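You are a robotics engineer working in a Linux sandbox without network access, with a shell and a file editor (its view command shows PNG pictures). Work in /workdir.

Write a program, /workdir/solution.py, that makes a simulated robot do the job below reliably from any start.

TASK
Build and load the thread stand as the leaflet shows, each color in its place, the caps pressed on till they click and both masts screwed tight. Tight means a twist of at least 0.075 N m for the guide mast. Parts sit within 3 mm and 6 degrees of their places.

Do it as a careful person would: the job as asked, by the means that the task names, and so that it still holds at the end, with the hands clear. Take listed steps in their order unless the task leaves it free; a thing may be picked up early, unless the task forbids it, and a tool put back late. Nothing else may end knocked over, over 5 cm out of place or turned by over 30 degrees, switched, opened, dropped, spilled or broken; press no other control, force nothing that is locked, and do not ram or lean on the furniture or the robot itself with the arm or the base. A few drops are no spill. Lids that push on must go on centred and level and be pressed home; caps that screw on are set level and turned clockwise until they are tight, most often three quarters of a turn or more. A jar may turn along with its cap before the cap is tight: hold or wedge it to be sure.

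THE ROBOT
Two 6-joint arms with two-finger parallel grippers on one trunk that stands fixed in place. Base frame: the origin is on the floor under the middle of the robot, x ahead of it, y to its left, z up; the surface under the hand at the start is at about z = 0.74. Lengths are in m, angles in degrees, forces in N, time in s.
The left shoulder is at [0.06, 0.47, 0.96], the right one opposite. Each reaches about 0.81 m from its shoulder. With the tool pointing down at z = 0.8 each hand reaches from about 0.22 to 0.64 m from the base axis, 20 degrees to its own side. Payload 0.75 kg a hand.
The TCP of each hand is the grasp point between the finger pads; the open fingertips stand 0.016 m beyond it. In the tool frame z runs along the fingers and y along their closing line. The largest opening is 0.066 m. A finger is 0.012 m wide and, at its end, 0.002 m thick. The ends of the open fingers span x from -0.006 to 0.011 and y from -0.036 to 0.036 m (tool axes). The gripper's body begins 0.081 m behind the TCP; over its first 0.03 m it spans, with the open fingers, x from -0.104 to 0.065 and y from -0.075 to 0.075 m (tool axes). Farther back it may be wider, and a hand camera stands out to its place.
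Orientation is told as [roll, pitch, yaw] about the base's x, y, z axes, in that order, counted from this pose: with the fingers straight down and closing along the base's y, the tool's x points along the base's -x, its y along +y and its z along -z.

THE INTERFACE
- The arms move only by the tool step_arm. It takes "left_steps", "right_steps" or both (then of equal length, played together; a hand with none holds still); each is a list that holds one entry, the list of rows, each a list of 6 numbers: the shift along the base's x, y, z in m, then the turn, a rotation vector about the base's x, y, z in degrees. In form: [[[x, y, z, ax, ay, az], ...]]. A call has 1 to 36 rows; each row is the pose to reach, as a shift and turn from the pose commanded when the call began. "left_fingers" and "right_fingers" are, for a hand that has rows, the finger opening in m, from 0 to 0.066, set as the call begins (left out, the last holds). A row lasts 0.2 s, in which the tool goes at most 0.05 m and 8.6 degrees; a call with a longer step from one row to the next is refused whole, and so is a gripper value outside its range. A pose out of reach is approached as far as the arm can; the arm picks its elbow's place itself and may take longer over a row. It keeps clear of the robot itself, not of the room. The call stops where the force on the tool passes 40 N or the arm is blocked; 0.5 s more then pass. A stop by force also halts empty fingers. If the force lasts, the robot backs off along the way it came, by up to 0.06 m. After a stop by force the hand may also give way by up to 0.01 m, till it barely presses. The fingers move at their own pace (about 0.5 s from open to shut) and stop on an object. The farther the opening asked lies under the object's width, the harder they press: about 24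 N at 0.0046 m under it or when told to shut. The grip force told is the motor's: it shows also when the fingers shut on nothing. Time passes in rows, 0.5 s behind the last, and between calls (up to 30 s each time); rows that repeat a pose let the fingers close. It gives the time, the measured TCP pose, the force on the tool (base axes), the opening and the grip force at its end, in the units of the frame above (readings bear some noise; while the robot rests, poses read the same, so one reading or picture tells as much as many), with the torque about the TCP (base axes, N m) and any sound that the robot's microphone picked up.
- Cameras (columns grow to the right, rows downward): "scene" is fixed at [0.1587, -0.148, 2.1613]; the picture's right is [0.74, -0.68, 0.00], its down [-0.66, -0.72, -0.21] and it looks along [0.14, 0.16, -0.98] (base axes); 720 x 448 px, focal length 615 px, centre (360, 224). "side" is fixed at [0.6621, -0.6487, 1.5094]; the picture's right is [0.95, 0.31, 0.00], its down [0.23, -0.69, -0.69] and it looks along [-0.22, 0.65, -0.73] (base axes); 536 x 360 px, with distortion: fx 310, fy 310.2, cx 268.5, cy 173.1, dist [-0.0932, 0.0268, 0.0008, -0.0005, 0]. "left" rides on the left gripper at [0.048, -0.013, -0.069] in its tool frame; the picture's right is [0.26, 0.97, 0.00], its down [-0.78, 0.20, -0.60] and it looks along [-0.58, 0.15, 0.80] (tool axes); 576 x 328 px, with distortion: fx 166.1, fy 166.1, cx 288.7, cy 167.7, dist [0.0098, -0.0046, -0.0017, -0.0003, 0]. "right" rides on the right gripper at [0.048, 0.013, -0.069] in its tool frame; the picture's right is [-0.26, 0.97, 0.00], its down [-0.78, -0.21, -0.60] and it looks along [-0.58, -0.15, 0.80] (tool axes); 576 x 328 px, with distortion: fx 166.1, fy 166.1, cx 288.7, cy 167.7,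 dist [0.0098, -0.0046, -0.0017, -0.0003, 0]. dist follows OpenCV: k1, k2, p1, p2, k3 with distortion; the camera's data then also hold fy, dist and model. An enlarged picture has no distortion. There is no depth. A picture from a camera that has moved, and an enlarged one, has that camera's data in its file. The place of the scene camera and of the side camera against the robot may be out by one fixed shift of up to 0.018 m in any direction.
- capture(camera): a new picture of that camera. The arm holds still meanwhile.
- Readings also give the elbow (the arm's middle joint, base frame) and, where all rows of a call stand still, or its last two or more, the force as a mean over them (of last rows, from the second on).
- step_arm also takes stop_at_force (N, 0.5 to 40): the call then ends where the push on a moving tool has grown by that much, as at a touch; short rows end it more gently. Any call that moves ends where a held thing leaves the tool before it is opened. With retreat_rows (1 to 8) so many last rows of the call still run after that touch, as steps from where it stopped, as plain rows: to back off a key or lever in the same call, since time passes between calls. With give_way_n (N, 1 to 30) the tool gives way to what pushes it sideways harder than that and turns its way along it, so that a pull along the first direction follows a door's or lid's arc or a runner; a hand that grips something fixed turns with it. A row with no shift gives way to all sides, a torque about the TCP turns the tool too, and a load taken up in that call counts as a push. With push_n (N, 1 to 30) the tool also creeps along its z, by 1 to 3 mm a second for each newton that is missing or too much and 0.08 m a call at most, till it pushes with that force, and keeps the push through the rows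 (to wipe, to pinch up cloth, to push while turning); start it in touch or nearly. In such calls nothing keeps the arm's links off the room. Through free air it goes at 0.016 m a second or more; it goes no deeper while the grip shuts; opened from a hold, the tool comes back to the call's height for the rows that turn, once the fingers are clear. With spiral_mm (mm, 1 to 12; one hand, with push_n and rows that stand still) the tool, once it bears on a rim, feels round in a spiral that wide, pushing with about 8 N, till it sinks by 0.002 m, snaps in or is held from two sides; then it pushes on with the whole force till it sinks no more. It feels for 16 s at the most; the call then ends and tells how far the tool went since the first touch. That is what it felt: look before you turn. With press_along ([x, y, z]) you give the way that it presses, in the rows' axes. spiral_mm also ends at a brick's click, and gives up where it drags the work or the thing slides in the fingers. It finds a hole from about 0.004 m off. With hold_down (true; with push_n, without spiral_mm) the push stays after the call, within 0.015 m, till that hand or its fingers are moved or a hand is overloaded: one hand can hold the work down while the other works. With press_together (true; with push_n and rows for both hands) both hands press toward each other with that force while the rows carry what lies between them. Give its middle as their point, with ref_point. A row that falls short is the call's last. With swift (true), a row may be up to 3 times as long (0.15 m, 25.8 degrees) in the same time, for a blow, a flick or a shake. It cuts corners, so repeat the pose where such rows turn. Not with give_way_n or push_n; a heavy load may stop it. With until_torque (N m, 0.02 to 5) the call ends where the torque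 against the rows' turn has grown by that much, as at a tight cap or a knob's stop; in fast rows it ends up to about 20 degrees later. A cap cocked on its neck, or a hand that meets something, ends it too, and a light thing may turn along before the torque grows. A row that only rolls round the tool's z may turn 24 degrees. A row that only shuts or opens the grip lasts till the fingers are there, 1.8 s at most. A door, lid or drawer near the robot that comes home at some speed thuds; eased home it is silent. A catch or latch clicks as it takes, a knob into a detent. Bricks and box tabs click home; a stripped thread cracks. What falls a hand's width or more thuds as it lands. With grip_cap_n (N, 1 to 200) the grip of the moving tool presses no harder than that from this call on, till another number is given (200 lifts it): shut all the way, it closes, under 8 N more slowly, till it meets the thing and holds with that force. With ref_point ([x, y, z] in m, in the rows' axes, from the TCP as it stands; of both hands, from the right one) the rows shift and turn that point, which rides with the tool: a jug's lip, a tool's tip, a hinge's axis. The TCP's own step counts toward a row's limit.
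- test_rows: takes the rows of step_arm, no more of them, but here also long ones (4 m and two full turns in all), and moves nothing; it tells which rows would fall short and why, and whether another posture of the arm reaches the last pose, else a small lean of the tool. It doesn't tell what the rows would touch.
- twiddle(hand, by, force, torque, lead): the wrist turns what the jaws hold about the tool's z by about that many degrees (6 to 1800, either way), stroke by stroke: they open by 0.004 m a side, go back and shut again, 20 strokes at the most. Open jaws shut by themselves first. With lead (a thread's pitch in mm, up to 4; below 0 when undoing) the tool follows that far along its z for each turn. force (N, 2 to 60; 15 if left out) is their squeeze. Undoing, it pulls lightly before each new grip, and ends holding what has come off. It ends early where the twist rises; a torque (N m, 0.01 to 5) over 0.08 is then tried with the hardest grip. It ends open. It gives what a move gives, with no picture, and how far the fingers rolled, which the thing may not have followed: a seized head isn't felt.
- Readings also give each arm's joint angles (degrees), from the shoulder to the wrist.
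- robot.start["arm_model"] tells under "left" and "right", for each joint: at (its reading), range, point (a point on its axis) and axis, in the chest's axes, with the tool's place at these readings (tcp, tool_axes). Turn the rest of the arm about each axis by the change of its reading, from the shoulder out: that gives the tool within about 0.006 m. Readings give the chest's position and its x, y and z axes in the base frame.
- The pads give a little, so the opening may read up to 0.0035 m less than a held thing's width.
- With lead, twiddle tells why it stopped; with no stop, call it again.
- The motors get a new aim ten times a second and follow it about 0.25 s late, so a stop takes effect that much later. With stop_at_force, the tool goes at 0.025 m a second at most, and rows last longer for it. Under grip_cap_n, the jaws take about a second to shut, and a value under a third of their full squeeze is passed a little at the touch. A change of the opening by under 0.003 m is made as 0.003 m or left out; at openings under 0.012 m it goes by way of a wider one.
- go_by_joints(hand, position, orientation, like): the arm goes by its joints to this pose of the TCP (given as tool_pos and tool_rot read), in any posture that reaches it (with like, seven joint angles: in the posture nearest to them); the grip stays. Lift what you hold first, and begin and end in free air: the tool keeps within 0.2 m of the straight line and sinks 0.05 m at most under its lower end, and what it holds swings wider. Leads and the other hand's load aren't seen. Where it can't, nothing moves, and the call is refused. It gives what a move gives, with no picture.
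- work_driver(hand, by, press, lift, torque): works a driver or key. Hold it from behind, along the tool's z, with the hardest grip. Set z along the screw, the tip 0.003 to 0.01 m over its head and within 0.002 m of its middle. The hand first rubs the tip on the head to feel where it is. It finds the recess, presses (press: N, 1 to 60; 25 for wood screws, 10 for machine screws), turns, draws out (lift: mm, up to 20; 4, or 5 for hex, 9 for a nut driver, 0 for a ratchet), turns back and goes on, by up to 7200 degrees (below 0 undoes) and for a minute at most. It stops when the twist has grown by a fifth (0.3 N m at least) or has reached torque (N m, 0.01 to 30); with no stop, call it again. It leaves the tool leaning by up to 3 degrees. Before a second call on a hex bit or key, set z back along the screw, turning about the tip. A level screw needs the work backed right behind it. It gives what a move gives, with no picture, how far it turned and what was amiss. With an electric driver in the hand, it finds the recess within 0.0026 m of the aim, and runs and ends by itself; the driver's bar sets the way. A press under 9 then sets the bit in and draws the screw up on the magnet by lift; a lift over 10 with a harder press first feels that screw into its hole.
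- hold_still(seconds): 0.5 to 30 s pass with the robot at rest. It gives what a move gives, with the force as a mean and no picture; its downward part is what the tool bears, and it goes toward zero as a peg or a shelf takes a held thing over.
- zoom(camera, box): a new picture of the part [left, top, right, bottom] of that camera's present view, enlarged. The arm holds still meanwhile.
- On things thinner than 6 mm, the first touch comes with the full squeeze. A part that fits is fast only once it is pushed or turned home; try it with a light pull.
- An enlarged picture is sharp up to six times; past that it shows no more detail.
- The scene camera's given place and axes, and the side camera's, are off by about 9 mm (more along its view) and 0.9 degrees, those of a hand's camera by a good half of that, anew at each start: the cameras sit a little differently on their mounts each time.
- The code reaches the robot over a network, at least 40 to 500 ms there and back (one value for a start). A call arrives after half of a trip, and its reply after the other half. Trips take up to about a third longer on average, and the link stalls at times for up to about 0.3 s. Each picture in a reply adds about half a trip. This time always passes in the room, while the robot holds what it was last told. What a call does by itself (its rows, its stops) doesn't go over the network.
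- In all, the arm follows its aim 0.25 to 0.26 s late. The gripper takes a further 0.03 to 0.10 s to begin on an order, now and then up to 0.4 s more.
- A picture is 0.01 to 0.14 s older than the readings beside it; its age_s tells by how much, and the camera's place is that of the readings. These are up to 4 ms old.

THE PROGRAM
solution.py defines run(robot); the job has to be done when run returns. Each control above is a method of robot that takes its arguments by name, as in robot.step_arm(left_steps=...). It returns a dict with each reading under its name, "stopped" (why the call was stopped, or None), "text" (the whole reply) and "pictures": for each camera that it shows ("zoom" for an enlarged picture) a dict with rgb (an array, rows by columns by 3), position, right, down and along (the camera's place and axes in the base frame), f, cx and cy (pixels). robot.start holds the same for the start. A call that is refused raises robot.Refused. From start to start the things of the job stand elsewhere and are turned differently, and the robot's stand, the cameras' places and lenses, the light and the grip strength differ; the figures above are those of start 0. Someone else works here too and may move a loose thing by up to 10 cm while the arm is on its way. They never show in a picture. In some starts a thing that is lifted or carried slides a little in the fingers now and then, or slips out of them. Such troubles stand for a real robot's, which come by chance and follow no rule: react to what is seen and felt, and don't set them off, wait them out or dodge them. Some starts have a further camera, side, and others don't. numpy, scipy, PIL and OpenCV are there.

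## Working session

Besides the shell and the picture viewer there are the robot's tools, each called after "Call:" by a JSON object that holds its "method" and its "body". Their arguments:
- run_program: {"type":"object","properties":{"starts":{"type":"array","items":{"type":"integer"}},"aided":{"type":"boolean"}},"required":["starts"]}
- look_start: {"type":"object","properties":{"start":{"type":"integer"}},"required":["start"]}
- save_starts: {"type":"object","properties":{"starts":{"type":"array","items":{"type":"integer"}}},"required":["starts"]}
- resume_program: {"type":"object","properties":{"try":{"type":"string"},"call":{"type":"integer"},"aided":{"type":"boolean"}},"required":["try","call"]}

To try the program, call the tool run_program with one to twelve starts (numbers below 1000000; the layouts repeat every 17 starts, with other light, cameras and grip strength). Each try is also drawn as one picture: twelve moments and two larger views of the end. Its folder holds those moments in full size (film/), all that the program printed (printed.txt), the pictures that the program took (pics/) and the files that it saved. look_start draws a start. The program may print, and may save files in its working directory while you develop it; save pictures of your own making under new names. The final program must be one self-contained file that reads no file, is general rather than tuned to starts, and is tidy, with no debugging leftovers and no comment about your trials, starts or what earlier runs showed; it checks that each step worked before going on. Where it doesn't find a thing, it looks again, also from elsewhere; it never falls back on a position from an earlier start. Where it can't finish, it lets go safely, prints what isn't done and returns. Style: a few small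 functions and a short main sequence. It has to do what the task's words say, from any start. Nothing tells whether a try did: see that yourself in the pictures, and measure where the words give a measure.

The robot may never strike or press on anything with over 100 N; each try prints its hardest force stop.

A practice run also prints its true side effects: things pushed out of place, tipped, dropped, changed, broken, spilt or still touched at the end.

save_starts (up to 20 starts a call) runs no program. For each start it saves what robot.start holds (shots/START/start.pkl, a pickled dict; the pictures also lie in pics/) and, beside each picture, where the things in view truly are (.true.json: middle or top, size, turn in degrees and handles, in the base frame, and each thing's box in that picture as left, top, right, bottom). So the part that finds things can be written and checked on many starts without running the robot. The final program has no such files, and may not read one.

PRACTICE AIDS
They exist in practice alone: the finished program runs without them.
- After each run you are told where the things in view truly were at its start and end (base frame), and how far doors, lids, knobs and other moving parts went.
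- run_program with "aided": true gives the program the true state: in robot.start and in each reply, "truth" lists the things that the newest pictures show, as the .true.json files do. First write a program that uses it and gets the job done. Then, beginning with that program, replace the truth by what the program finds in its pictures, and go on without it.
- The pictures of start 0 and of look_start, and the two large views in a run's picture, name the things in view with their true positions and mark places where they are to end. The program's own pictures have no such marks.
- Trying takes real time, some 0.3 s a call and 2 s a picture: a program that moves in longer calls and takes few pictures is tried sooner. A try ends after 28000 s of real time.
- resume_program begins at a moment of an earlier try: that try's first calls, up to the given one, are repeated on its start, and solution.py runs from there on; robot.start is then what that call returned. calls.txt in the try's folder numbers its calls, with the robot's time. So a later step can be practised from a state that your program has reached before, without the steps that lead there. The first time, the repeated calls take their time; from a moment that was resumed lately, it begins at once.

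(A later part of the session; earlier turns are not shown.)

View /tmp/m.jpg

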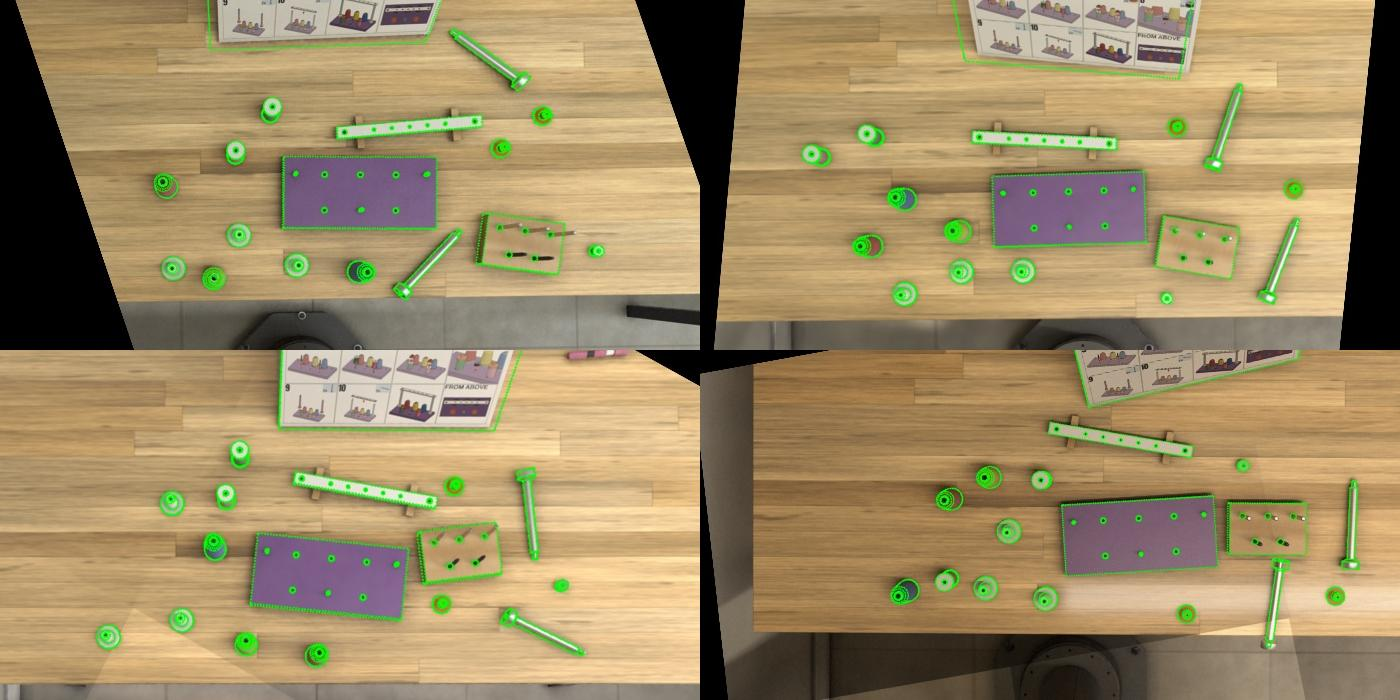

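```bash
cd /workdir && wc -l src/* && ls runs | tail -20 && cat src/10_geometry* src/20_parts*
```

```text
  221 src/10_geometry.py
   51 src/20_parts.py
   70 src/30_kinematics.py
  163 src/40_vision.py
  211 src/50_world.py
  124 src/60_robot.py
  107 src/65_motion.py
  189 src/66_survey.py
  166 src/68_look.py
  168 src/70_plan.py
  136 src/75_handle.py
   75 src/77_fasten.py
  165 src/80_job.py
 1846 total
037_start69
037_start70
037_start71
037_start72
037_start73
037_start75
037_start76
037_start77
038_start78
038_start79
038_start80
038_start81
038_start82
038_start83
038_start84
038_start85
038_start86
038_start87
038_start88
038_start89
"""Builds and loads the thread stand.

Edge models of the parts are fitted to enlarged pictures. One Kalman filter turns these fits into the
places of all things and into the errors of the arms and cameras; the arms are steered by that estimate.
"""
import heapq
from collections import namedtuple
from contextlib import suppress
from functools import cached_property, lru_cache
from itertools import chain, islice, permutations, product, takewhile

import cv2
import numpy as np
from scipy.spatial import ConvexHull
from scipy.spatial.transform import Rotation

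MM, DEG = 0.001, np.pi / 180
TABLE = 0.74
UP = np.array([0.0, 0.0, 1.0])
norm = np.linalg.norm


class Failed(Exception):
    """A step didn't work."""


# ---------------------------------------------------------------- frames and solids

def frame(p=(0, 0, 0), R=np.eye(3)):
    T = np.eye(4)
    T[:3, :3], T[:3, 3] = R, p
    return T


def inv(T):
    return frame(-T[:3, :3].T @ T[:3, 3], T[:3, :3].T)


def put(T, points):
    return np.asarray(points) @ T[:3, :3].T + T[:3, 3]


def turn(vector):
    return cv2.Rodrigues(np.asarray(vector, float))[0]


def twist(x):
    return frame(x[:3], turn(x[3:6]))


def untwist(T):
    return np.r_[T[:3, 3], Rotation.from_matrix(T[:3, :3]).as_rotvec()]


def unit(v):
    return v / (norm(v, axis=-1, keepdims=True) + 1e-12)


def raised(T, height):
    return frame([0, 0, height]) @ T


def yaw_of(T):
    return np.arctan2(-T[0, 1], T[1, 1])


def is_standing(T):
    return T[2, 2] > 0.7


def jacobian(f, x, columns=None, step=1e-5):
    value = f(x)
    J = np.zeros((len(value), len(x)))
    for i in range(len(x)) if columns is None else columns:
        nudged = x.copy()
        nudged[i] += step
        J[:, i] = (f(nudged) - value) / step
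    return value, J


def circle(r, z, gap):
    a = np.linspace(0, 2 * np.pi, max(10, int(2 * np.pi * r / gap)), endpoint=False)
    return np.c_[r * np.cos(a), r * np.sin(a), z + 0 * a, -np.sin(a), np.cos(a), 0 * a]


class Lathe:
    """A solid turned about z, from its (radius, height) profile in mm, with bores (radius, height, chamfer)."""

    def __init__(self, profile, bores=(), at=(0, 0, 0)):
        self.profile, self.bores = np.reshape(profile, (-1, 2)) * MM, np.reshape(bores, (-1, 3)) * MM
        self.at = np.array(at) * MM
        bands = np.c_[self.profile[:-1], self.profile[1:]]
        self.bands = bands[bands[:, 3] > bands[:, 1]]

    def edges(self, eye, gap):
        """Points and tangents of its circles and of its outline as seen from eye."""
        eye = eye - self.at
        found = [circle(r, z, gap) for r, z in self.profile]
        for r, z, chamfer in self.bores:
            mouth, throat = circle(r + abs(chamfer), z, gap), circle(r, z - chamfer, gap)
            throat[:, :3] += (eye - throat[:, :3]) * chamfer / (eye[2] - z + chamfer + 1e-9)
            found += [mouth, throat[norm(throat[:, :2], axis=1) < r + 0.7 * abs(chamfer)]]
        for r0, z0, r1, z1 in self.bands:
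            cos = (r0 + (r1 - r0) / (z1 - z0) * (eye[2] - z0)) / (norm(eye[:2]) + 1e-9)
            if abs(cos) < 1 and z1 - z0 > 0.7 * gap:
                for a in np.arctan2(eye[1], eye[0]) + np.arccos(cos) * np.array([1, -1]):
                    out = np.array([np.cos(a), np.sin(a), 0])
                    found.append(along(r0 * out + z0 * UP, r1 * out + z1 * UP, gap))
        return np.vstack(found) + np.r_[self.at, 0, 0, 0]

    def hides(self, eye, points, grow):
        """Which of the points lie behind it."""
        d, p = eye - points + 1e-9, points - self.at
        r0, z0, r1, z1 = self.bands.T[:, :, None]
        ta, tb = (z0 - grow - p[:, 2]) / d[:, 2], (z1 + grow - p[:, 2]) / d[:, 2]
        first, last = np.maximum(np.minimum(ta, tb), 0), np.minimum(np.maximum(ta, tb), 1)
        slope = (r1 - r0) / (z1 - z0)
        r, dr = r0 + grow + slope * (p[:, 2] - z0), slope * d[:, 2]
        a = d[:, 0] ** 2 + d[:, 1] ** 2 - dr ** 2
        b = p[:, 0] * d[:, 0] + p[:, 1] * d[:, 1] - r * dr
        c = p[:, 0] ** 2 + p[:, 1] ** 2 - r ** 2
        nearest = np.clip(-b / np.maximum(a, 1e-12), first, np.maximum(first, last))
        inside = np.min([a * t * t + 2 * b * t + c for t in (first, last, nearest)], 0) < 0
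        return ((first < last) & inside).any(0)

    def distance(self, points):
        p = points - self.at
        r0, z0, r1, z1 = self.bands.T[:, :, None]
        z = np.clip(p[:, 2], z0, z1)
        out = np.hypot(p[:, 0], p[:, 1]) - r0 - (r1 - r0) * (z - z0) / (z1 - z0)
        return np.hypot(np.maximum(out, 0), p[:, 2] - z).min(0, initial=1.0)

    def surface(self, gap):
        rings = [np.zeros((0, 3))]
        for r0, z0, r1, z1 in self.bands:
            a = np.linspace(0, 2 * np.pi, max(6, int(2 * np.pi * r0 / gap)), endpoint=False)
            for t in np.linspace(0, 1, 2 + int((z1 - z0) / gap)):
                r = r0 + t * (r1 - r0)
                rings.append(np.c_[r * np.cos(a), r * np.sin(a), z0 + t * (z1 - z0) + 0 * a])
        return np.vstack(rings) + self.at


class Wedge:
    """A solid between two upright rectangles (x0, x1, y0, y1, z) in mm."""

    def __init__(self, low, high):
        self.corners = np.array([[[[x, y, e[4]] for x in e[:2]] for y in e[2:4]] for e in (low, high)]) * MM
        faces = [np.take(self.corners, side, axis) for axis in range(3) for side in range(2)]
        normals = unit(np.array([np.cross(f[1, 1] - f[0, 0], f[1, 0] - f[0, 1]) for f in faces]))
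        middles = np.array([f.mean((0, 1)) for f in faces])
        self.normals = normals * np.sign(((middles - middles.mean(0)) * normals).sum(1))[:, None]
        self.offsets = (self.normals * middles).sum(1)

    def edges(self, eye, gap):
        ends = [np.moveaxis(self.corners, axis, 2).reshape(4, 2, 3) for axis in range(3)]
        return np.vstack([along(a, b, 1.5 * gap) for a, b in np.vstack(ends)])

    def hides(self, eye, points, grow):
        rate = (eye - points) @ self.normals.T + 1e-12
        t = (self.offsets + grow - points @ self.normals.T) / rate
        return np.where(rate < 0, t, 0).max(1, initial=0) < np.where(rate > 0, t, 1).min(1, initial=1)

    def distance(self, points):
        return norm(np.maximum(points @ self.normals.T - self.offsets, 0), axis=1)

    def surface(self, gap):
        grid = self.corners
        for axis in range(3):
            a, b = np.split(grid, 2, axis)
            steps = np.linspace(0, 1, 2 + int(norm(b - a, axis=-1).max() / gap))
            grid = np.concatenate([a + t * (b - a) for t in steps], axis)
        shell = np.ones(grid.shape[:3], bool)
        shell[1:-1, 1:-1, 1:-1] = False
        return grid[shell]


def box(x0, x1, y0, y1, z0, z1):
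    return Wedge((x0, x1, y0, y1, z0), (x0, x1, y0, y1, z1))


def along(a, b, gap):
    n = max(1, int(norm(b - a) / gap + 0.3))
    return np.c_[a + np.outer((np.arange(n) + 0.5) / n, b - a), np.tile(unit(b - a), (n, 1))]


class Shape:
    """A union of solids."""

    def __init__(self, *solids):
        self.solids, self.surfaces = solids, [s.surface(9 * MM) for s in solids]
        self.points = np.vstack(self.surfaces)
        self.middle, self.half = (self.points.max(0) + self.points.min(0)) / 2, np.ptp(self.points, axis=0) / 2
        self.radius = norm(self.points - self.middle, axis=1).max() + 2 * MM

    def hides(self, eye, points, grow=-0.15 * MM):
        hidden = ((self.middle - eye) @ unit(points - eye).T).clip(0) ** 2 > norm(self.middle - eye) ** 2 - self.radius ** 2
        if hidden.any():
            hidden[hidden] = np.any([s.hides(eye, points[hidden], grow) for s in self.solids], 0)
        return hidden

    def edges(self, eye, gap):
        found = np.vstack([s.edges(eye, gap) for s in self.solids])
        found = found[~self.hides(eye, found[:, :3])]
        return found[:, :3], found[:, 3:]

    def distance(self, points):
        return np.min([s.distance(points) for s in self.solids], 0)


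class Wire:
    """Bare edges, given by their ends in mm."""

    def __init__(self, lines):
        self.lines = np.array(lines) * MM
        self.points = self.lines.reshape(-1, 3)
        self.middle = self.points.mean(0)

    def edges(self, eye, gap):
        found = np.vstack([along(a, b, gap) for a, b in self.lines])
        return found[:, :3], found[:, 3:]


# ---------------------------------------------------------------- the parts, each with its origin under its middle

BASE_TOP, REST_TOP, PIN_FOOT = 21, 12, 8
CONE_HOLES = [(35, 70), (35, 0), (35, -70)]
SPOOL_HOLES = [(-35, 70), (-35, -70)]
MAST_STUDS = [(35, 128), (35, -128)]
BOBBIN_STUD = (-35, 0)
BLOCK_HOLES = {'cone pin': [(25, 50), (25, 0), (25, -50)], 'spool pin': [(-25, 25), (-25, -25)]}

SHAPES = {
    'base': Shape(box(-69.8, 69.8, -149.8, 149.8, 1.8, BASE_TOP - 0.2),
                  *[Lathe([], [(4.2, BASE_TOP, 1.2)], (x, y, 0)) for x, y in CONE_HOLES + SPOOL_HOLES],
                  *[Lathe([(3, 0), (3, 13), (2, 14)], at=(x, y, BASE_TOP)) for x, y in MAST_STUDS],
                  Lathe([(2.8, 0), (2.8, 16), (1.8, 17)], at=(*BOBBIN_STUD, BASE_TOP))),
    'block': Shape(box(-50, 50, -75, 75, 0, 24),
                   *[Lathe([], [(5.6, 24, 0)], (x, y, 0)) for holes in BLOCK_HOLES.values() for x, y in holes]),
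    'cone pin': Shape(Lathe([(2.8, 0), (4, 1.2), (4, 88.8), (2.8, 90)])),
    'spool pin': Shape(Lathe([(2.8, 0), (4, 1.2), (4, 65), (3, 65), (3, 75), (2, 76)])),
    'seat': Shape(Lathe([(23, 0), (23, 4), (12.5, 4), (8.85, 32)], [(4.25, 32, 0)])),
    'cone': Shape(Lathe([(21.4, 0), (21.6, 3.8), (16.5, 59.6), (13, 65), (8.65, 65), (8.05, 70)], [(5.85, 70, 0)])),
    'reel': Shape(Lathe([(17, 0), (17, 3), (15.7, 3), (15.7, 47), (17, 47), (17, 50)], [(4.3, 50, 1)])),
    'cap': Shape(Lathe([(18, 0), (18, 3), (8.5, 3), (8.5, 15), (7.5, 16)], [(3.2, 16, 0)])),
    'bobbin': Shape(Lathe([(10.4, 0), (10.4, 0.8), (9.3, 0.8), (9.3, 10.9), (10.4, 10.9), (10.4, 11.7)], [(3.1, 11.7, 1)])),
    'mast': Shape(Lathe([(16, 0), (16, 13.4), (7, 18.8), (7, 160), (4, 160), (4, 173), (3, 174)], [(3.3, 0, -1)])),
    'guide': Shape(box(-11, 11, -142, 142, 0, 8.6), *[Lathe([], [(4.4, 8.6, 0.5)], (0, y, 0)) for _, y in MAST_STUDS],
                   *[Lathe([], [(2.85, 8.6, 0)], (0, y, 0)) for y in (-70, -35, 0, 35, 70)]),
    'rests': Shape(*[box(-30, 30, y - 7, y + 7, -REST_TOP, 0) for y in (95, -95)]),
    'leaflet': Shape(Wedge((0, 8, -215, 215, 0), (150, 158, -215, 215, 265))),
}
ROUND = ('cone pin', 'spool pin', 'seat', 'cone', 'reel', 'cap', 'bobbin', 'mast')
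SHINY = ('cone pin', 'spool pin', 'mast', 'guide')

OPEN = 0.066
PALM = [box(-22, 22, -75, 75, -101, -74), box(-42, 14, -27, 27, -150, -100), box(-30, 30, -40, 40, -215, -140),
        box(-160, -40, -26, 26, -138, -82), box(20, 65, -28, 28, -97, -68)]


def fingers(width, sides=(1, -1)):
    """The solids of the fingers at this opening, in the tool's frame."""
    half = width / MM / 2
    cuts = [(-22, 22, 7.5, 27, -76), (-29, 28, 7, 27, -53), (-23, 26, 5.5, 27, -38), (-2.5, 8.5, 0, 2, 16)]
    return [Wedge(*[(x0, x1, s * (half + y0), s * (half + y1), z) for x0, x1, y0, y1, z in pair])
            for s in sides for pair in zip(cuts, cuts[1:])]


def finger_edges(width):
    """The edges of the fingertips that the hand's own camera sees."""
    lines = [((-0.9, 0, 16), (8.9, 0, 16)), ((-0.9, 0, 16), (-9.5, 2.4, -8)), ((8.9, 2.1, 16), (13, 10.9, -4))]
    return Wire([[(x, s * (width / MM / 2 + y - 0.12), z) for x, y, z in line] for line in lines for s in (1, -1)])
```

```bash
cd /workdir && cat src/66_survey* src/68_look*
```

```text
# ---------------------------------------------------------------- finding things from above

CELL, CELLS, CORNER = 2 * MM, (380, 720), np.array([0.2, -0.72])
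# For each kind, in the order in which they are sought: how many lie on the table, how their colour stands out,
# and the least score that counts as finding one.
Sought = namedtuple('Sought', 'count cue least')
SOUGHT = {'base': Sought(1, 'large', 0.92), 'leaflet': Sought(1, 'large', 0.9), 'guide': Sought(1, 'pale', 1.05),
          'block': Sought(1, None, 0.8), 'cap': Sought(2, 'orange', 1.0), 'cone': Sought(3, 'odd', 0.92),
          'seat': Sought(3, 'pale', 0.95), 'reel': Sought(2, 'pale', 0.95), 'mast': Sought(2, 'pale', 0.88),
          'bobbin': Sought(1, 'pale', 1.0), 'cone pin': Sought(0, 'odd', 0.95), 'spool pin': Sought(0, 'odd', 0.95)}
# A place that a search turns up: its score, the merit of the outline there, and what is needed to fit it once more.
Finding = namedtuple('Finding', 'score merit middle pose near view')


def mosaic(rig, camera):
    """A camera's whole view at three times its resolution."""
    lens = rig.lens[camera]
    whole = {key: 3 * lens[key] for key in ('f', 'cx', 'cy')}
    height, width = lens['rgb'].shape[:2]
    rgb = np.zeros((3 * height, 3 * width, 3), np.uint8)
    for i, j in np.ndindex(3, 3):
        corners = [max(i * width // 3 - 2, 0), max(j * height // 3 - 2, 0),
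                   min((i + 1) * width // 3 + 2, width), min((j + 1) * height // 3 + 2, height)]
        tile = rig.robot.zoom(camera=camera, box=corners)['pictures']['zoom']
        k = whole['f'] / tile['f']
        M = np.array([[k, 0, whole['cx'] - 0.5 - k * (tile['cx'] - 0.5)], [0, k, whole['cy'] - 0.5 - k * (tile['cy'] - 0.5)]])
        cv2.warpAffine(tile['rgb'], M, rgb.shape[1::-1], rgb, borderMode=cv2.BORDER_TRANSPARENT)
    return view_of(camera, {**whole, 'rgb': rgb})


def resting(kind, known=None):
    """The poses in which a thing may rest on the table, with its middle over the origin.

    One that was known in a pose before may have fallen since, or else has about kept its way.
    """
    shape, floor = SHAPES[kind], TABLE + (kind == 'guide') * REST_TOP * MM / (1 if known is None else 2)
    span, step = {'leaflet': 40, 'guide': 90}.get(kind, 180) * DEG, 4 * MM / shape.radius
    yaws = np.arange(-span, span, step)
    if kind in ROUND:
        lying = min((about(1, a * DEG) for a in np.arange(90, 135, 0.5)),
                    key=lambda R: R[2] @ shape.middle - (shape.points @ R[2]).min())
        ways = [np.eye(3)] * ('pin' not in kind and (kind != 'mast' or known is not None))
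        ways += [about(2, yaw) @ lying for yaw in yaws if kind == 'mast' or known is not None]
    elif known is None or kind == 'guide':
        ways = [about(2, yaw) for yaw in yaws]
    else:
        ways = [about(2, yaw_of(known) + yaw) for yaw in yaws if abs(yaw) < 50 * DEG]
    return [frame([*-(R @ shape.middle)[:2], floor - (shape.points @ R[2]).min()], R) for R in ways]


class Scan:
    """Slides the shapes of things over the table, as one view shows it."""

    def __init__(self, view, world):
        self.world = world
        self.view = View(view.camera, cv2.pyrDown(view.rgb), view.f / 2, view.centre / 2)
        hue = np.uint8(np.clip(self.view.hue() * 200 + 128, 1, 255))
        middle = self.sample(hue, TABLE)[75:250, 110:610]
        wood = np.median(middle[middle.all(2)] if middle.any() else np.vstack(hue), 0)
        around = np.dstack([cv2.medianBlur(h, 61) for h in cv2.split(hue)])
        change = hue - np.float32(around)
        colours = {'large': norm(hue - wood, axis=2), 'odd': norm(change, axis=2), 'orange': change[..., 0]}
        self.cues = {name: np.uint8(np.clip(2 * strength, 0, 64)) for name, strength in colours.items()}
        self.cues['pale'] = cv2.subtract(self.cues['odd'], self.cues['orange'])
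        self.cues.update(wood=64 - self.cues['large'], ground=64 - self.cues['odd'])
        tensor, axes = edge_tensor(self.view.lab, 1), self.back()[:2, :2]
        for way, a in enumerate(np.arange(12) * np.pi / 12):
            self.cues[way] = np.uint8(np.minimum(across(tensor, np.float32(unit(axes @ [-np.sin(a), np.cos(a)]))), 8) * 8)
        self.free = np.ones(hue.shape[:2], np.uint8)

    def back(self):
        return inv(self.world.camera(self.view.camera))

    def sample(self, image, height):
        """The image as it falls on the grid at this height."""
        K = np.c_[np.eye(3, 2) * self.view.f, np.r_[self.view.centre, 1]]
        H = K @ self.back()[:3] @ np.c_[[0, CELL, 0, 0], [CELL, 0, 0, 0], np.r_[CORNER, height, 1]]
        before = np.add.outer(np.arange(CELLS[0]) * H[2, 1], np.arange(CELLS[1]) * H[2, 0]) + H[2, 2] > 0
        return (cv2.warpPerspective(image, H, CELLS[::-1], flags=cv2.INTER_NEAREST | cv2.WARP_INVERSE_MAP).T * before.T).T

    def cover(self, shape, pose):
        """Leaves out what a known thing accounts for."""
        for points in shape.surfaces:
            seen = put(self.back() @ pose, points)
            if (seen[:, 2] > 0.01).any():
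                hull = cv2.convexHull(self.view.pixels(seen[seen[:, 2] > 0.01]).astype(np.int32))
                cv2.fillConvexPoly(self.free, hull, 0)
                cv2.polylines(self.free, [hull], True, 0, 2)

    def is_free(self, shape, pose):
        uv = self.view.pixels(put(self.back() @ pose, shape.points))
        u, v = uv[self.view.shows(uv)].astype(int).T
        return len(u) > 0 and self.free[v, u].mean() > 0.6

    def table(self):
        """Points of the table's top, well within its edges."""
        wood = cv2.morphologyEx(np.uint8(self.sample(self.cues['wood'], TABLE) > 26), cv2.MORPH_OPEN, np.ones((9, 9)))
        _, labels, stats, _ = cv2.connectedComponentsWithStats(wood)
        hull = cv2.convexHull(cv2.findNonZero(np.uint8(labels == 1 + stats[1:, 4].argmax())))
        inner = cv2.erode(cv2.fillConvexPoly(0 * wood, hull, 1), np.ones((41, 41)), borderValue=0)
        return np.insert(CORNER + np.argwhere(inner[::20, ::20]) * 20 * CELL, 2, TABLE, 1)

    def candidates(self, kind, rests, count):
        """Merit and pose of the best few places for a thing that lies in one of the poses rests."""
        @lru_cache(80)
        def layer(cue, height):
            return np.uint16(self.sample(self.cues[cue] * (cue in ('wood', 'ground') or self.free), height))

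        (nx, ny), best, which = CELLS, np.zeros(CELLS, np.uint16), np.zeros(CELLS, int)
        for i, rest in enumerate(rests):
            merit, tests = np.zeros_like(best), probes(kind, rest)
            for (x, y, z), cue in tests:
                dx, dy = round(x / CELL), round(y / CELL)
                merit[max(-dx, 0):nx - max(dx, 0), max(-dy, 0):ny - max(dy, 0)] += \
                    layer(cue, round(z / 0.008) * 0.008)[max(dx, 0):nx + min(dx, 0), max(dy, 0):ny + min(dy, 0)]
            np.putmask(which, merit > best, i)
            np.maximum(best, merit, best)
        peaks = np.argwhere((best == cv2.dilate(best, np.ones((13, 13)))) & (best > 0))
        peaks = peaks[np.argsort(best[tuple(peaks.T)])[::-1][:count]]
        return [(best[i, j] / len(tests) / 64, frame([*CORNER + np.array([i, j]) * CELL, 0]) @ rests[which[i, j]])
                for i, j in peaks]


def probes(kind, rest):
    """Points of a thing in this pose, each with what shows there from above: an edge's way, the thing or the ground."""
    shape, cue = SHAPES[kind], SOUGHT[kind].cue
    some = lambda rows, count: np.random.default_rng(0).choice(rows[rows[:, 2] < TABLE + 0.1], count)
    points, tangents = shape.edges(put(inv(rest), 9 * UP), 3 * MM)
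    points, tangents = put(rest, points), tangents @ rest[:3, :3].T
    ways = np.round(np.arctan2(tangents[:, 1], tangents[:, 0]) / np.pi * 12) % 12
    tests = [(p[:3], p[3]) for p in some(np.c_[points, ways], 70)]
    if cue:
        tests += [(p, cue) for p in some(put(rest, shape.points * ([0.6, 0.6, 1] if kind in ROUND else 1)), 40)]
    if kind in ('mast', 'leaflet', 'cone pin', 'spool pin'):
        beside = np.vstack([points + 5 * MM * np.cross(tangents, side * UP) for side in (1, -1)])
        beside = beside[shape.distance(put(inv(rest), beside)) > 4 * MM]
        tests += [(p, 'wood' if cue == 'large' else 'ground') for p in some(beside, 30)]
    return tests


def on_top(world, camera, shape, pose):
    """The pose, lifted along the line of sight if that meets the base before the table."""
    base, middle = world.all('base')[0], put(pose, shape.middle)
    way = world.camera(camera)[:3, 3] - middle
    way *= BASE_TOP * MM / way[2]
    over = not world.is_lost(base) and (abs(put(inv(world.pose(base)), middle + way)[:2]) < base.shape.half[:2]).all()
    return frame(way * over) @ pose


def findings(world, scan, view, kind, rests, count):
    """The best few places for a thing of this kind, each in the pose that fits best there, the surest first."""
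    shape, found = SHAPES[kind], []
    for standing in (True, False):
        for merit, pose in scan.candidates(kind, [rest for rest in rests if is_standing(rest) == standing], count):
            pose = on_top(world, view.camera, shape, pose)
            near = covariance(spread(3, 20 if kind == 'base' else 3, 1, 1.5), inv(pose) @ frame(put(pose, shape.middle)))
            part = view.around(put(scan.back() @ pose, shape.points))
            best = fit(part, shape, scan.back() @ pose, near, world.hiders(view.camera))
            middle = put(pose @ twist(best.x), shape.middle)
            pose = frame((middle - put(pose, shape.middle)) * [1, 1, 0]) @ pose
            found.append(Finding(merit + best.share / 2, best.merit, middle[:2], pose, near, part))
    found = [f for f in found if not any(norm(f.middle - g.middle) < 15 * MM and g.merit > f.merit for g in found)]
    trace('scan', kind, '|' + ','.join('%.0f%s' % (100 * f.score, '' if is_standing(f.pose) or kind == 'mast' else 'L') for f in found))  # DEV
    return sorted(found, key=lambda f: -f.score)


def sweep(world, view):
    """Seeks the lost things in the view, the plainest first."""
    scan, first = Scan(view, world), world.table is None
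    for hand in SIDE:
        scan.cover(world.hand_shape(hand), world.tool(hand))
    for thing in world.things:
        if not world.is_lost(thing) and thing.kind != 'base':
            scan.cover(thing.shape, world.pose(thing))
    for margin in (0.24, 0.12, 0):
        for kind in dict.fromkeys(t.kind for t in world.lost()):
            seekers = [t for t in world.lost() if t.kind == kind]
            for f in findings(world, scan, view, kind, resting(kind, None if first else seekers[0].pose), 2 * len(seekers) + 3):
                if seekers and f.score > SOUGHT[kind].least + margin and scan.is_free(SHAPES[kind], f.pose):
                    thing = min(seekers, key=lambda t: norm(t.pose[:2, 3] - f.middle))
                    seekers.remove(thing)
                    level = kind not in ('mast', 'guide') if first else kind in ('base', 'block', 'leaflet')
                    world.reset(thing, f.pose)
                    world.loosen(thing, world.doubt(thing, spread(100, 0.2, 0.1, 20) if level else spread(100, 5, 2, 20)))
                    world.see(f.view, thing, 0, near=f.near)
                    scan.cover(thing.shape, world.pose(thing))
    if first:
        world.table = put(scan.back(), scan.table())


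# ---------------------------------------------------------------- looking

HUES = {'cone': {'red': (0.8, 0.6), 'yellow': (0, 1), 'blue': (0.2, -1)}, 'reel': {'green': (-0.6, 0.8), 'pink': (0.9, 0.4)}}


def points_of(world, *things):
    return np.vstack([put(world.pose(t), t.shape.points) for t in things])


def swung(world, thing, angle, shift=0.0):
    """The doubt whether a held thing has swung or shifted between the pads."""
    tool = world.tool(thing.carrier)
    return world.doubt(thing, np.array([shift, 0, shift, 0, angle, 0]), put(tool, PAD), tool)


def slips(world, thing):
    """How a thing may have moved unseen: a little in a hand or in its place, or else along the table."""
    if thing.carrier in SIDE:
        return world.doubt(thing, spread(0.1, 1.5, 0)) + swung(world, thing, 1 * DEG, 0.7 * MM)
    if thing.carrier:
        return world.doubt(thing, spread(0.5, 2, 1.5))
    upright = thing.kind in ROUND and is_standing(thing.pose)
    return world.doubt(thing, spread(4, 0.2, 0.1, 0.01 if upright else 1.5), put(world.pose(thing), thing.shape.middle))


def slides(world, thing, pushed):
    """The moves that a held thing may have made: down between the fingers, and round their closing line.

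    Only one that was pushed may have gone up; only such a one, or a mast by its weight, may have swung.
    """
    pose, pad = world.pose(thing), world.tool(thing.carrier) @ frame(PAD)
    down = (pad[:3, 1] * pad[2, 1] - UP) * MM
    swing = 60 if thing.kind == 'mast' else 15 * pushed
    return [inv(pose) @ pad @ frame(R=about(1, angle * DEG)) @ inv(pad) @ frame(down * drop) @ pose
            for drop in np.arange(-12 * pushed, 29, 2) for angle in np.arange(-swing, swing + 1, 3)]


def turn_round(world, view, thing):
    """Settles which way round a thing lies that looks much the same both ways."""
    middle = frame(put(world.pose(thing), thing.shape.middle))
    move = inv(world.pose(thing)) @ middle @ frame(R=about(2, np.pi)) @ inv(middle) @ world.pose(thing)
    world.rethink(view, thing, [move], 4 * slips(world, thing), 1.1)


def find(world, view, thing, still=False, pushed=False):
    """Whether the thing shows where it should, or where it may have slipped to; None if too much of it is hidden."""
    least = 0.35 if thing.kind in SHINY or thing.carrier in SIDE else 0.52
    if thing.carrier in SIDE and view.camera in SIDE:
        world.rethink(view, thing, slides(world, thing, pushed), slips(world, thing), 1.25)
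    if any(world.see(view, thing, least, size ** 2 * slips(world, thing)) for size in ([0] if still else [1] if thing.carrier else [1, 2.5])):
        return True
    return None if world.is_hidden(view, thing) else False


def look(rig, camera, things, points=None, margin=12 * MM, still=None, pushed=False):
    """Takes a picture of the things, or of these points, and tells for each thing whether it was found."""
    view = rig.picture(camera, points_of(rig.world, *things) if points is None else points, margin)
    return [find(rig.world, view, thing, thing is still, pushed) for thing in things]


def overlook(rig, hand, point, swing=0.0):
    """Brings the hand's camera to where it has the point before it, if it can from the side swing."""
    world = rig.world
    for share, tilt, height in product((1, 0.5, 0), (25, 35, 10, 45, 55, -5), (0.14, 0.2, 0.26)):
        R = leaning(bearing(hand, point) + share * swing, tilt * DEG)
        T = frame(point + R[:, 2] * height / R[2, 2], R)
        q = world.joints(hand, T)
        if joint_room(q) > 4 * DEG and clearance(arm_points(world, hand, q, hand_shape(OPEN).points), obstacles(world)) > 0.03:
            return reach(rig, hand, T, 0, OPEN)
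    raise Failed(f'the {hand} camera finds no place to look from')


def free_hand(world, point):
    """The empty hand that is nearest to the point."""
    return min(SIDE.keys() - {t.carrier for t in world.things}, key=lambda hand: norm(SHOULDER[hand] - point))


def visit(rig, thing):
    """Looks at a thing from nearby, from other sides if need be; gives the view in which it was found, if any."""
    world = rig.world
    point = put(world.pose(thing), thing.shape.middle) - thing.shape.half.min() * UP
    hand = free_hand(world, point)
    for swing in (0, 50, -50):
        overlook(rig, hand, point, swing * DEG)
        view = rig.picture(hand, points_of(world, thing), 25 * MM)
        if not thing.carrier and all(t.carrier is not thing for t in world.things):
            turn_round(world, view, thing)
        if find(world, view, thing):
            return view


def survey(rig):
    """Sees from above which things have left their places, and seeks them and all other lost things."""
    world = rig.world
    for hand in SIDE:
        park(rig, hand)
    view = mosaic(rig, 'scene')
    for thing in world.things:
        if not thing.carrier and thing.kind not in ('rests', 'leaflet') and not world.is_lost(thing):
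            if find(world, view.around(put(inv(world.camera('scene')), points_of(world, thing))), thing) is False:
                world.lose(thing)
    sweep(world, view)


def search(rig, thing):
    """Seeks a lost thing with the hands' cameras: where it last was, then all over the table."""
    world = rig.world
    for spot in [thing.pose[:2, 3], *product((0.4, 0.6), (-0.35, -0.1, 0.1, 0.35))]:
        point = np.r_[spot, TABLE + 0.06]
        if world.is_lost(thing):
            with suppress(Failed):
                overlook(rig, free_hand(world, point), point)
                sweep(world, mosaic(rig, free_hand(world, point)))
    if world.is_lost(thing):
        raise Failed(f'the {thing} was not found')


def locate(rig, thing):
    """Gives a view of the thing from nearby. If it doesn't show where it should, it is sought from above, then closely."""
    for attempt in range(4):
        search(rig, thing)
        view = visit(rig, thing)
        if view:
            return view
        rig.world.lose(thing)
        if attempt == 0:
            survey(rig)
    raise Failed(f'the {thing} was not found')


def calibrate(rig, hand):
    """Learns the errors of an arm and its camera from views of its fingers and of the base."""
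    world, tips_seen, views = rig.world, False, 0
    base = world.all('base')[0]
    for swing in (0, 50, -45, 20, -20, 60):
        overlook(rig, hand, put(world.pose(base), base.shape.middle) + [0, 0.05 * SIDE[hand], 0], SIDE[hand] * swing * DEG)
        tips = finger_edges(world.width[hand])
        tips_seen = tips_seen or world.observe(rig.picture(hand, put(world.tool(hand), tips.points), 12 * MM), tips, hand, (), 0.6)
        if look(rig, hand, [base], margin=40 * MM)[0]:
            views += 1
        else:
            locate(rig, base)
        if tips_seen and views >= 3:
            return
    raise Failed(f'the {hand} camera does not find its fingers or the base')


def hue_of(rig, thing):
    """The colour of the thread on the side of a cone or reel."""
    world, view = rig.world, locate(rig, thing)
    C = inv(world.camera(view.camera)) @ world.pose(thing)
    side = thing.shape.points[abs(thing.shape.points[:, 2] - 25 * MM) < 15 * MM]
    uv = view.pixels(put(C, side[~thing.shape.hides(inv(C)[:3, 3], side, -1 * MM)]))
    return np.median(view.hue()[tuple(uv[view.shows(uv)].astype(int).T[::-1])], 0)


def tell_colours(rig, kind):
    """Gives the cones or reels the names of their colours."""
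    things = rig.world.all(kind)
    hues = [unit(hue_of(rig, thing)) for thing in things]
    trace('hue', kind, np.array(hues).ravel())  # DEV
    names = max(permutations(HUES[kind]), key=lambda order: sum(map(np.dot, hues, map(HUES[kind].get, order))))
    for thing, name in zip(things, names):
        thing.colour = name
```

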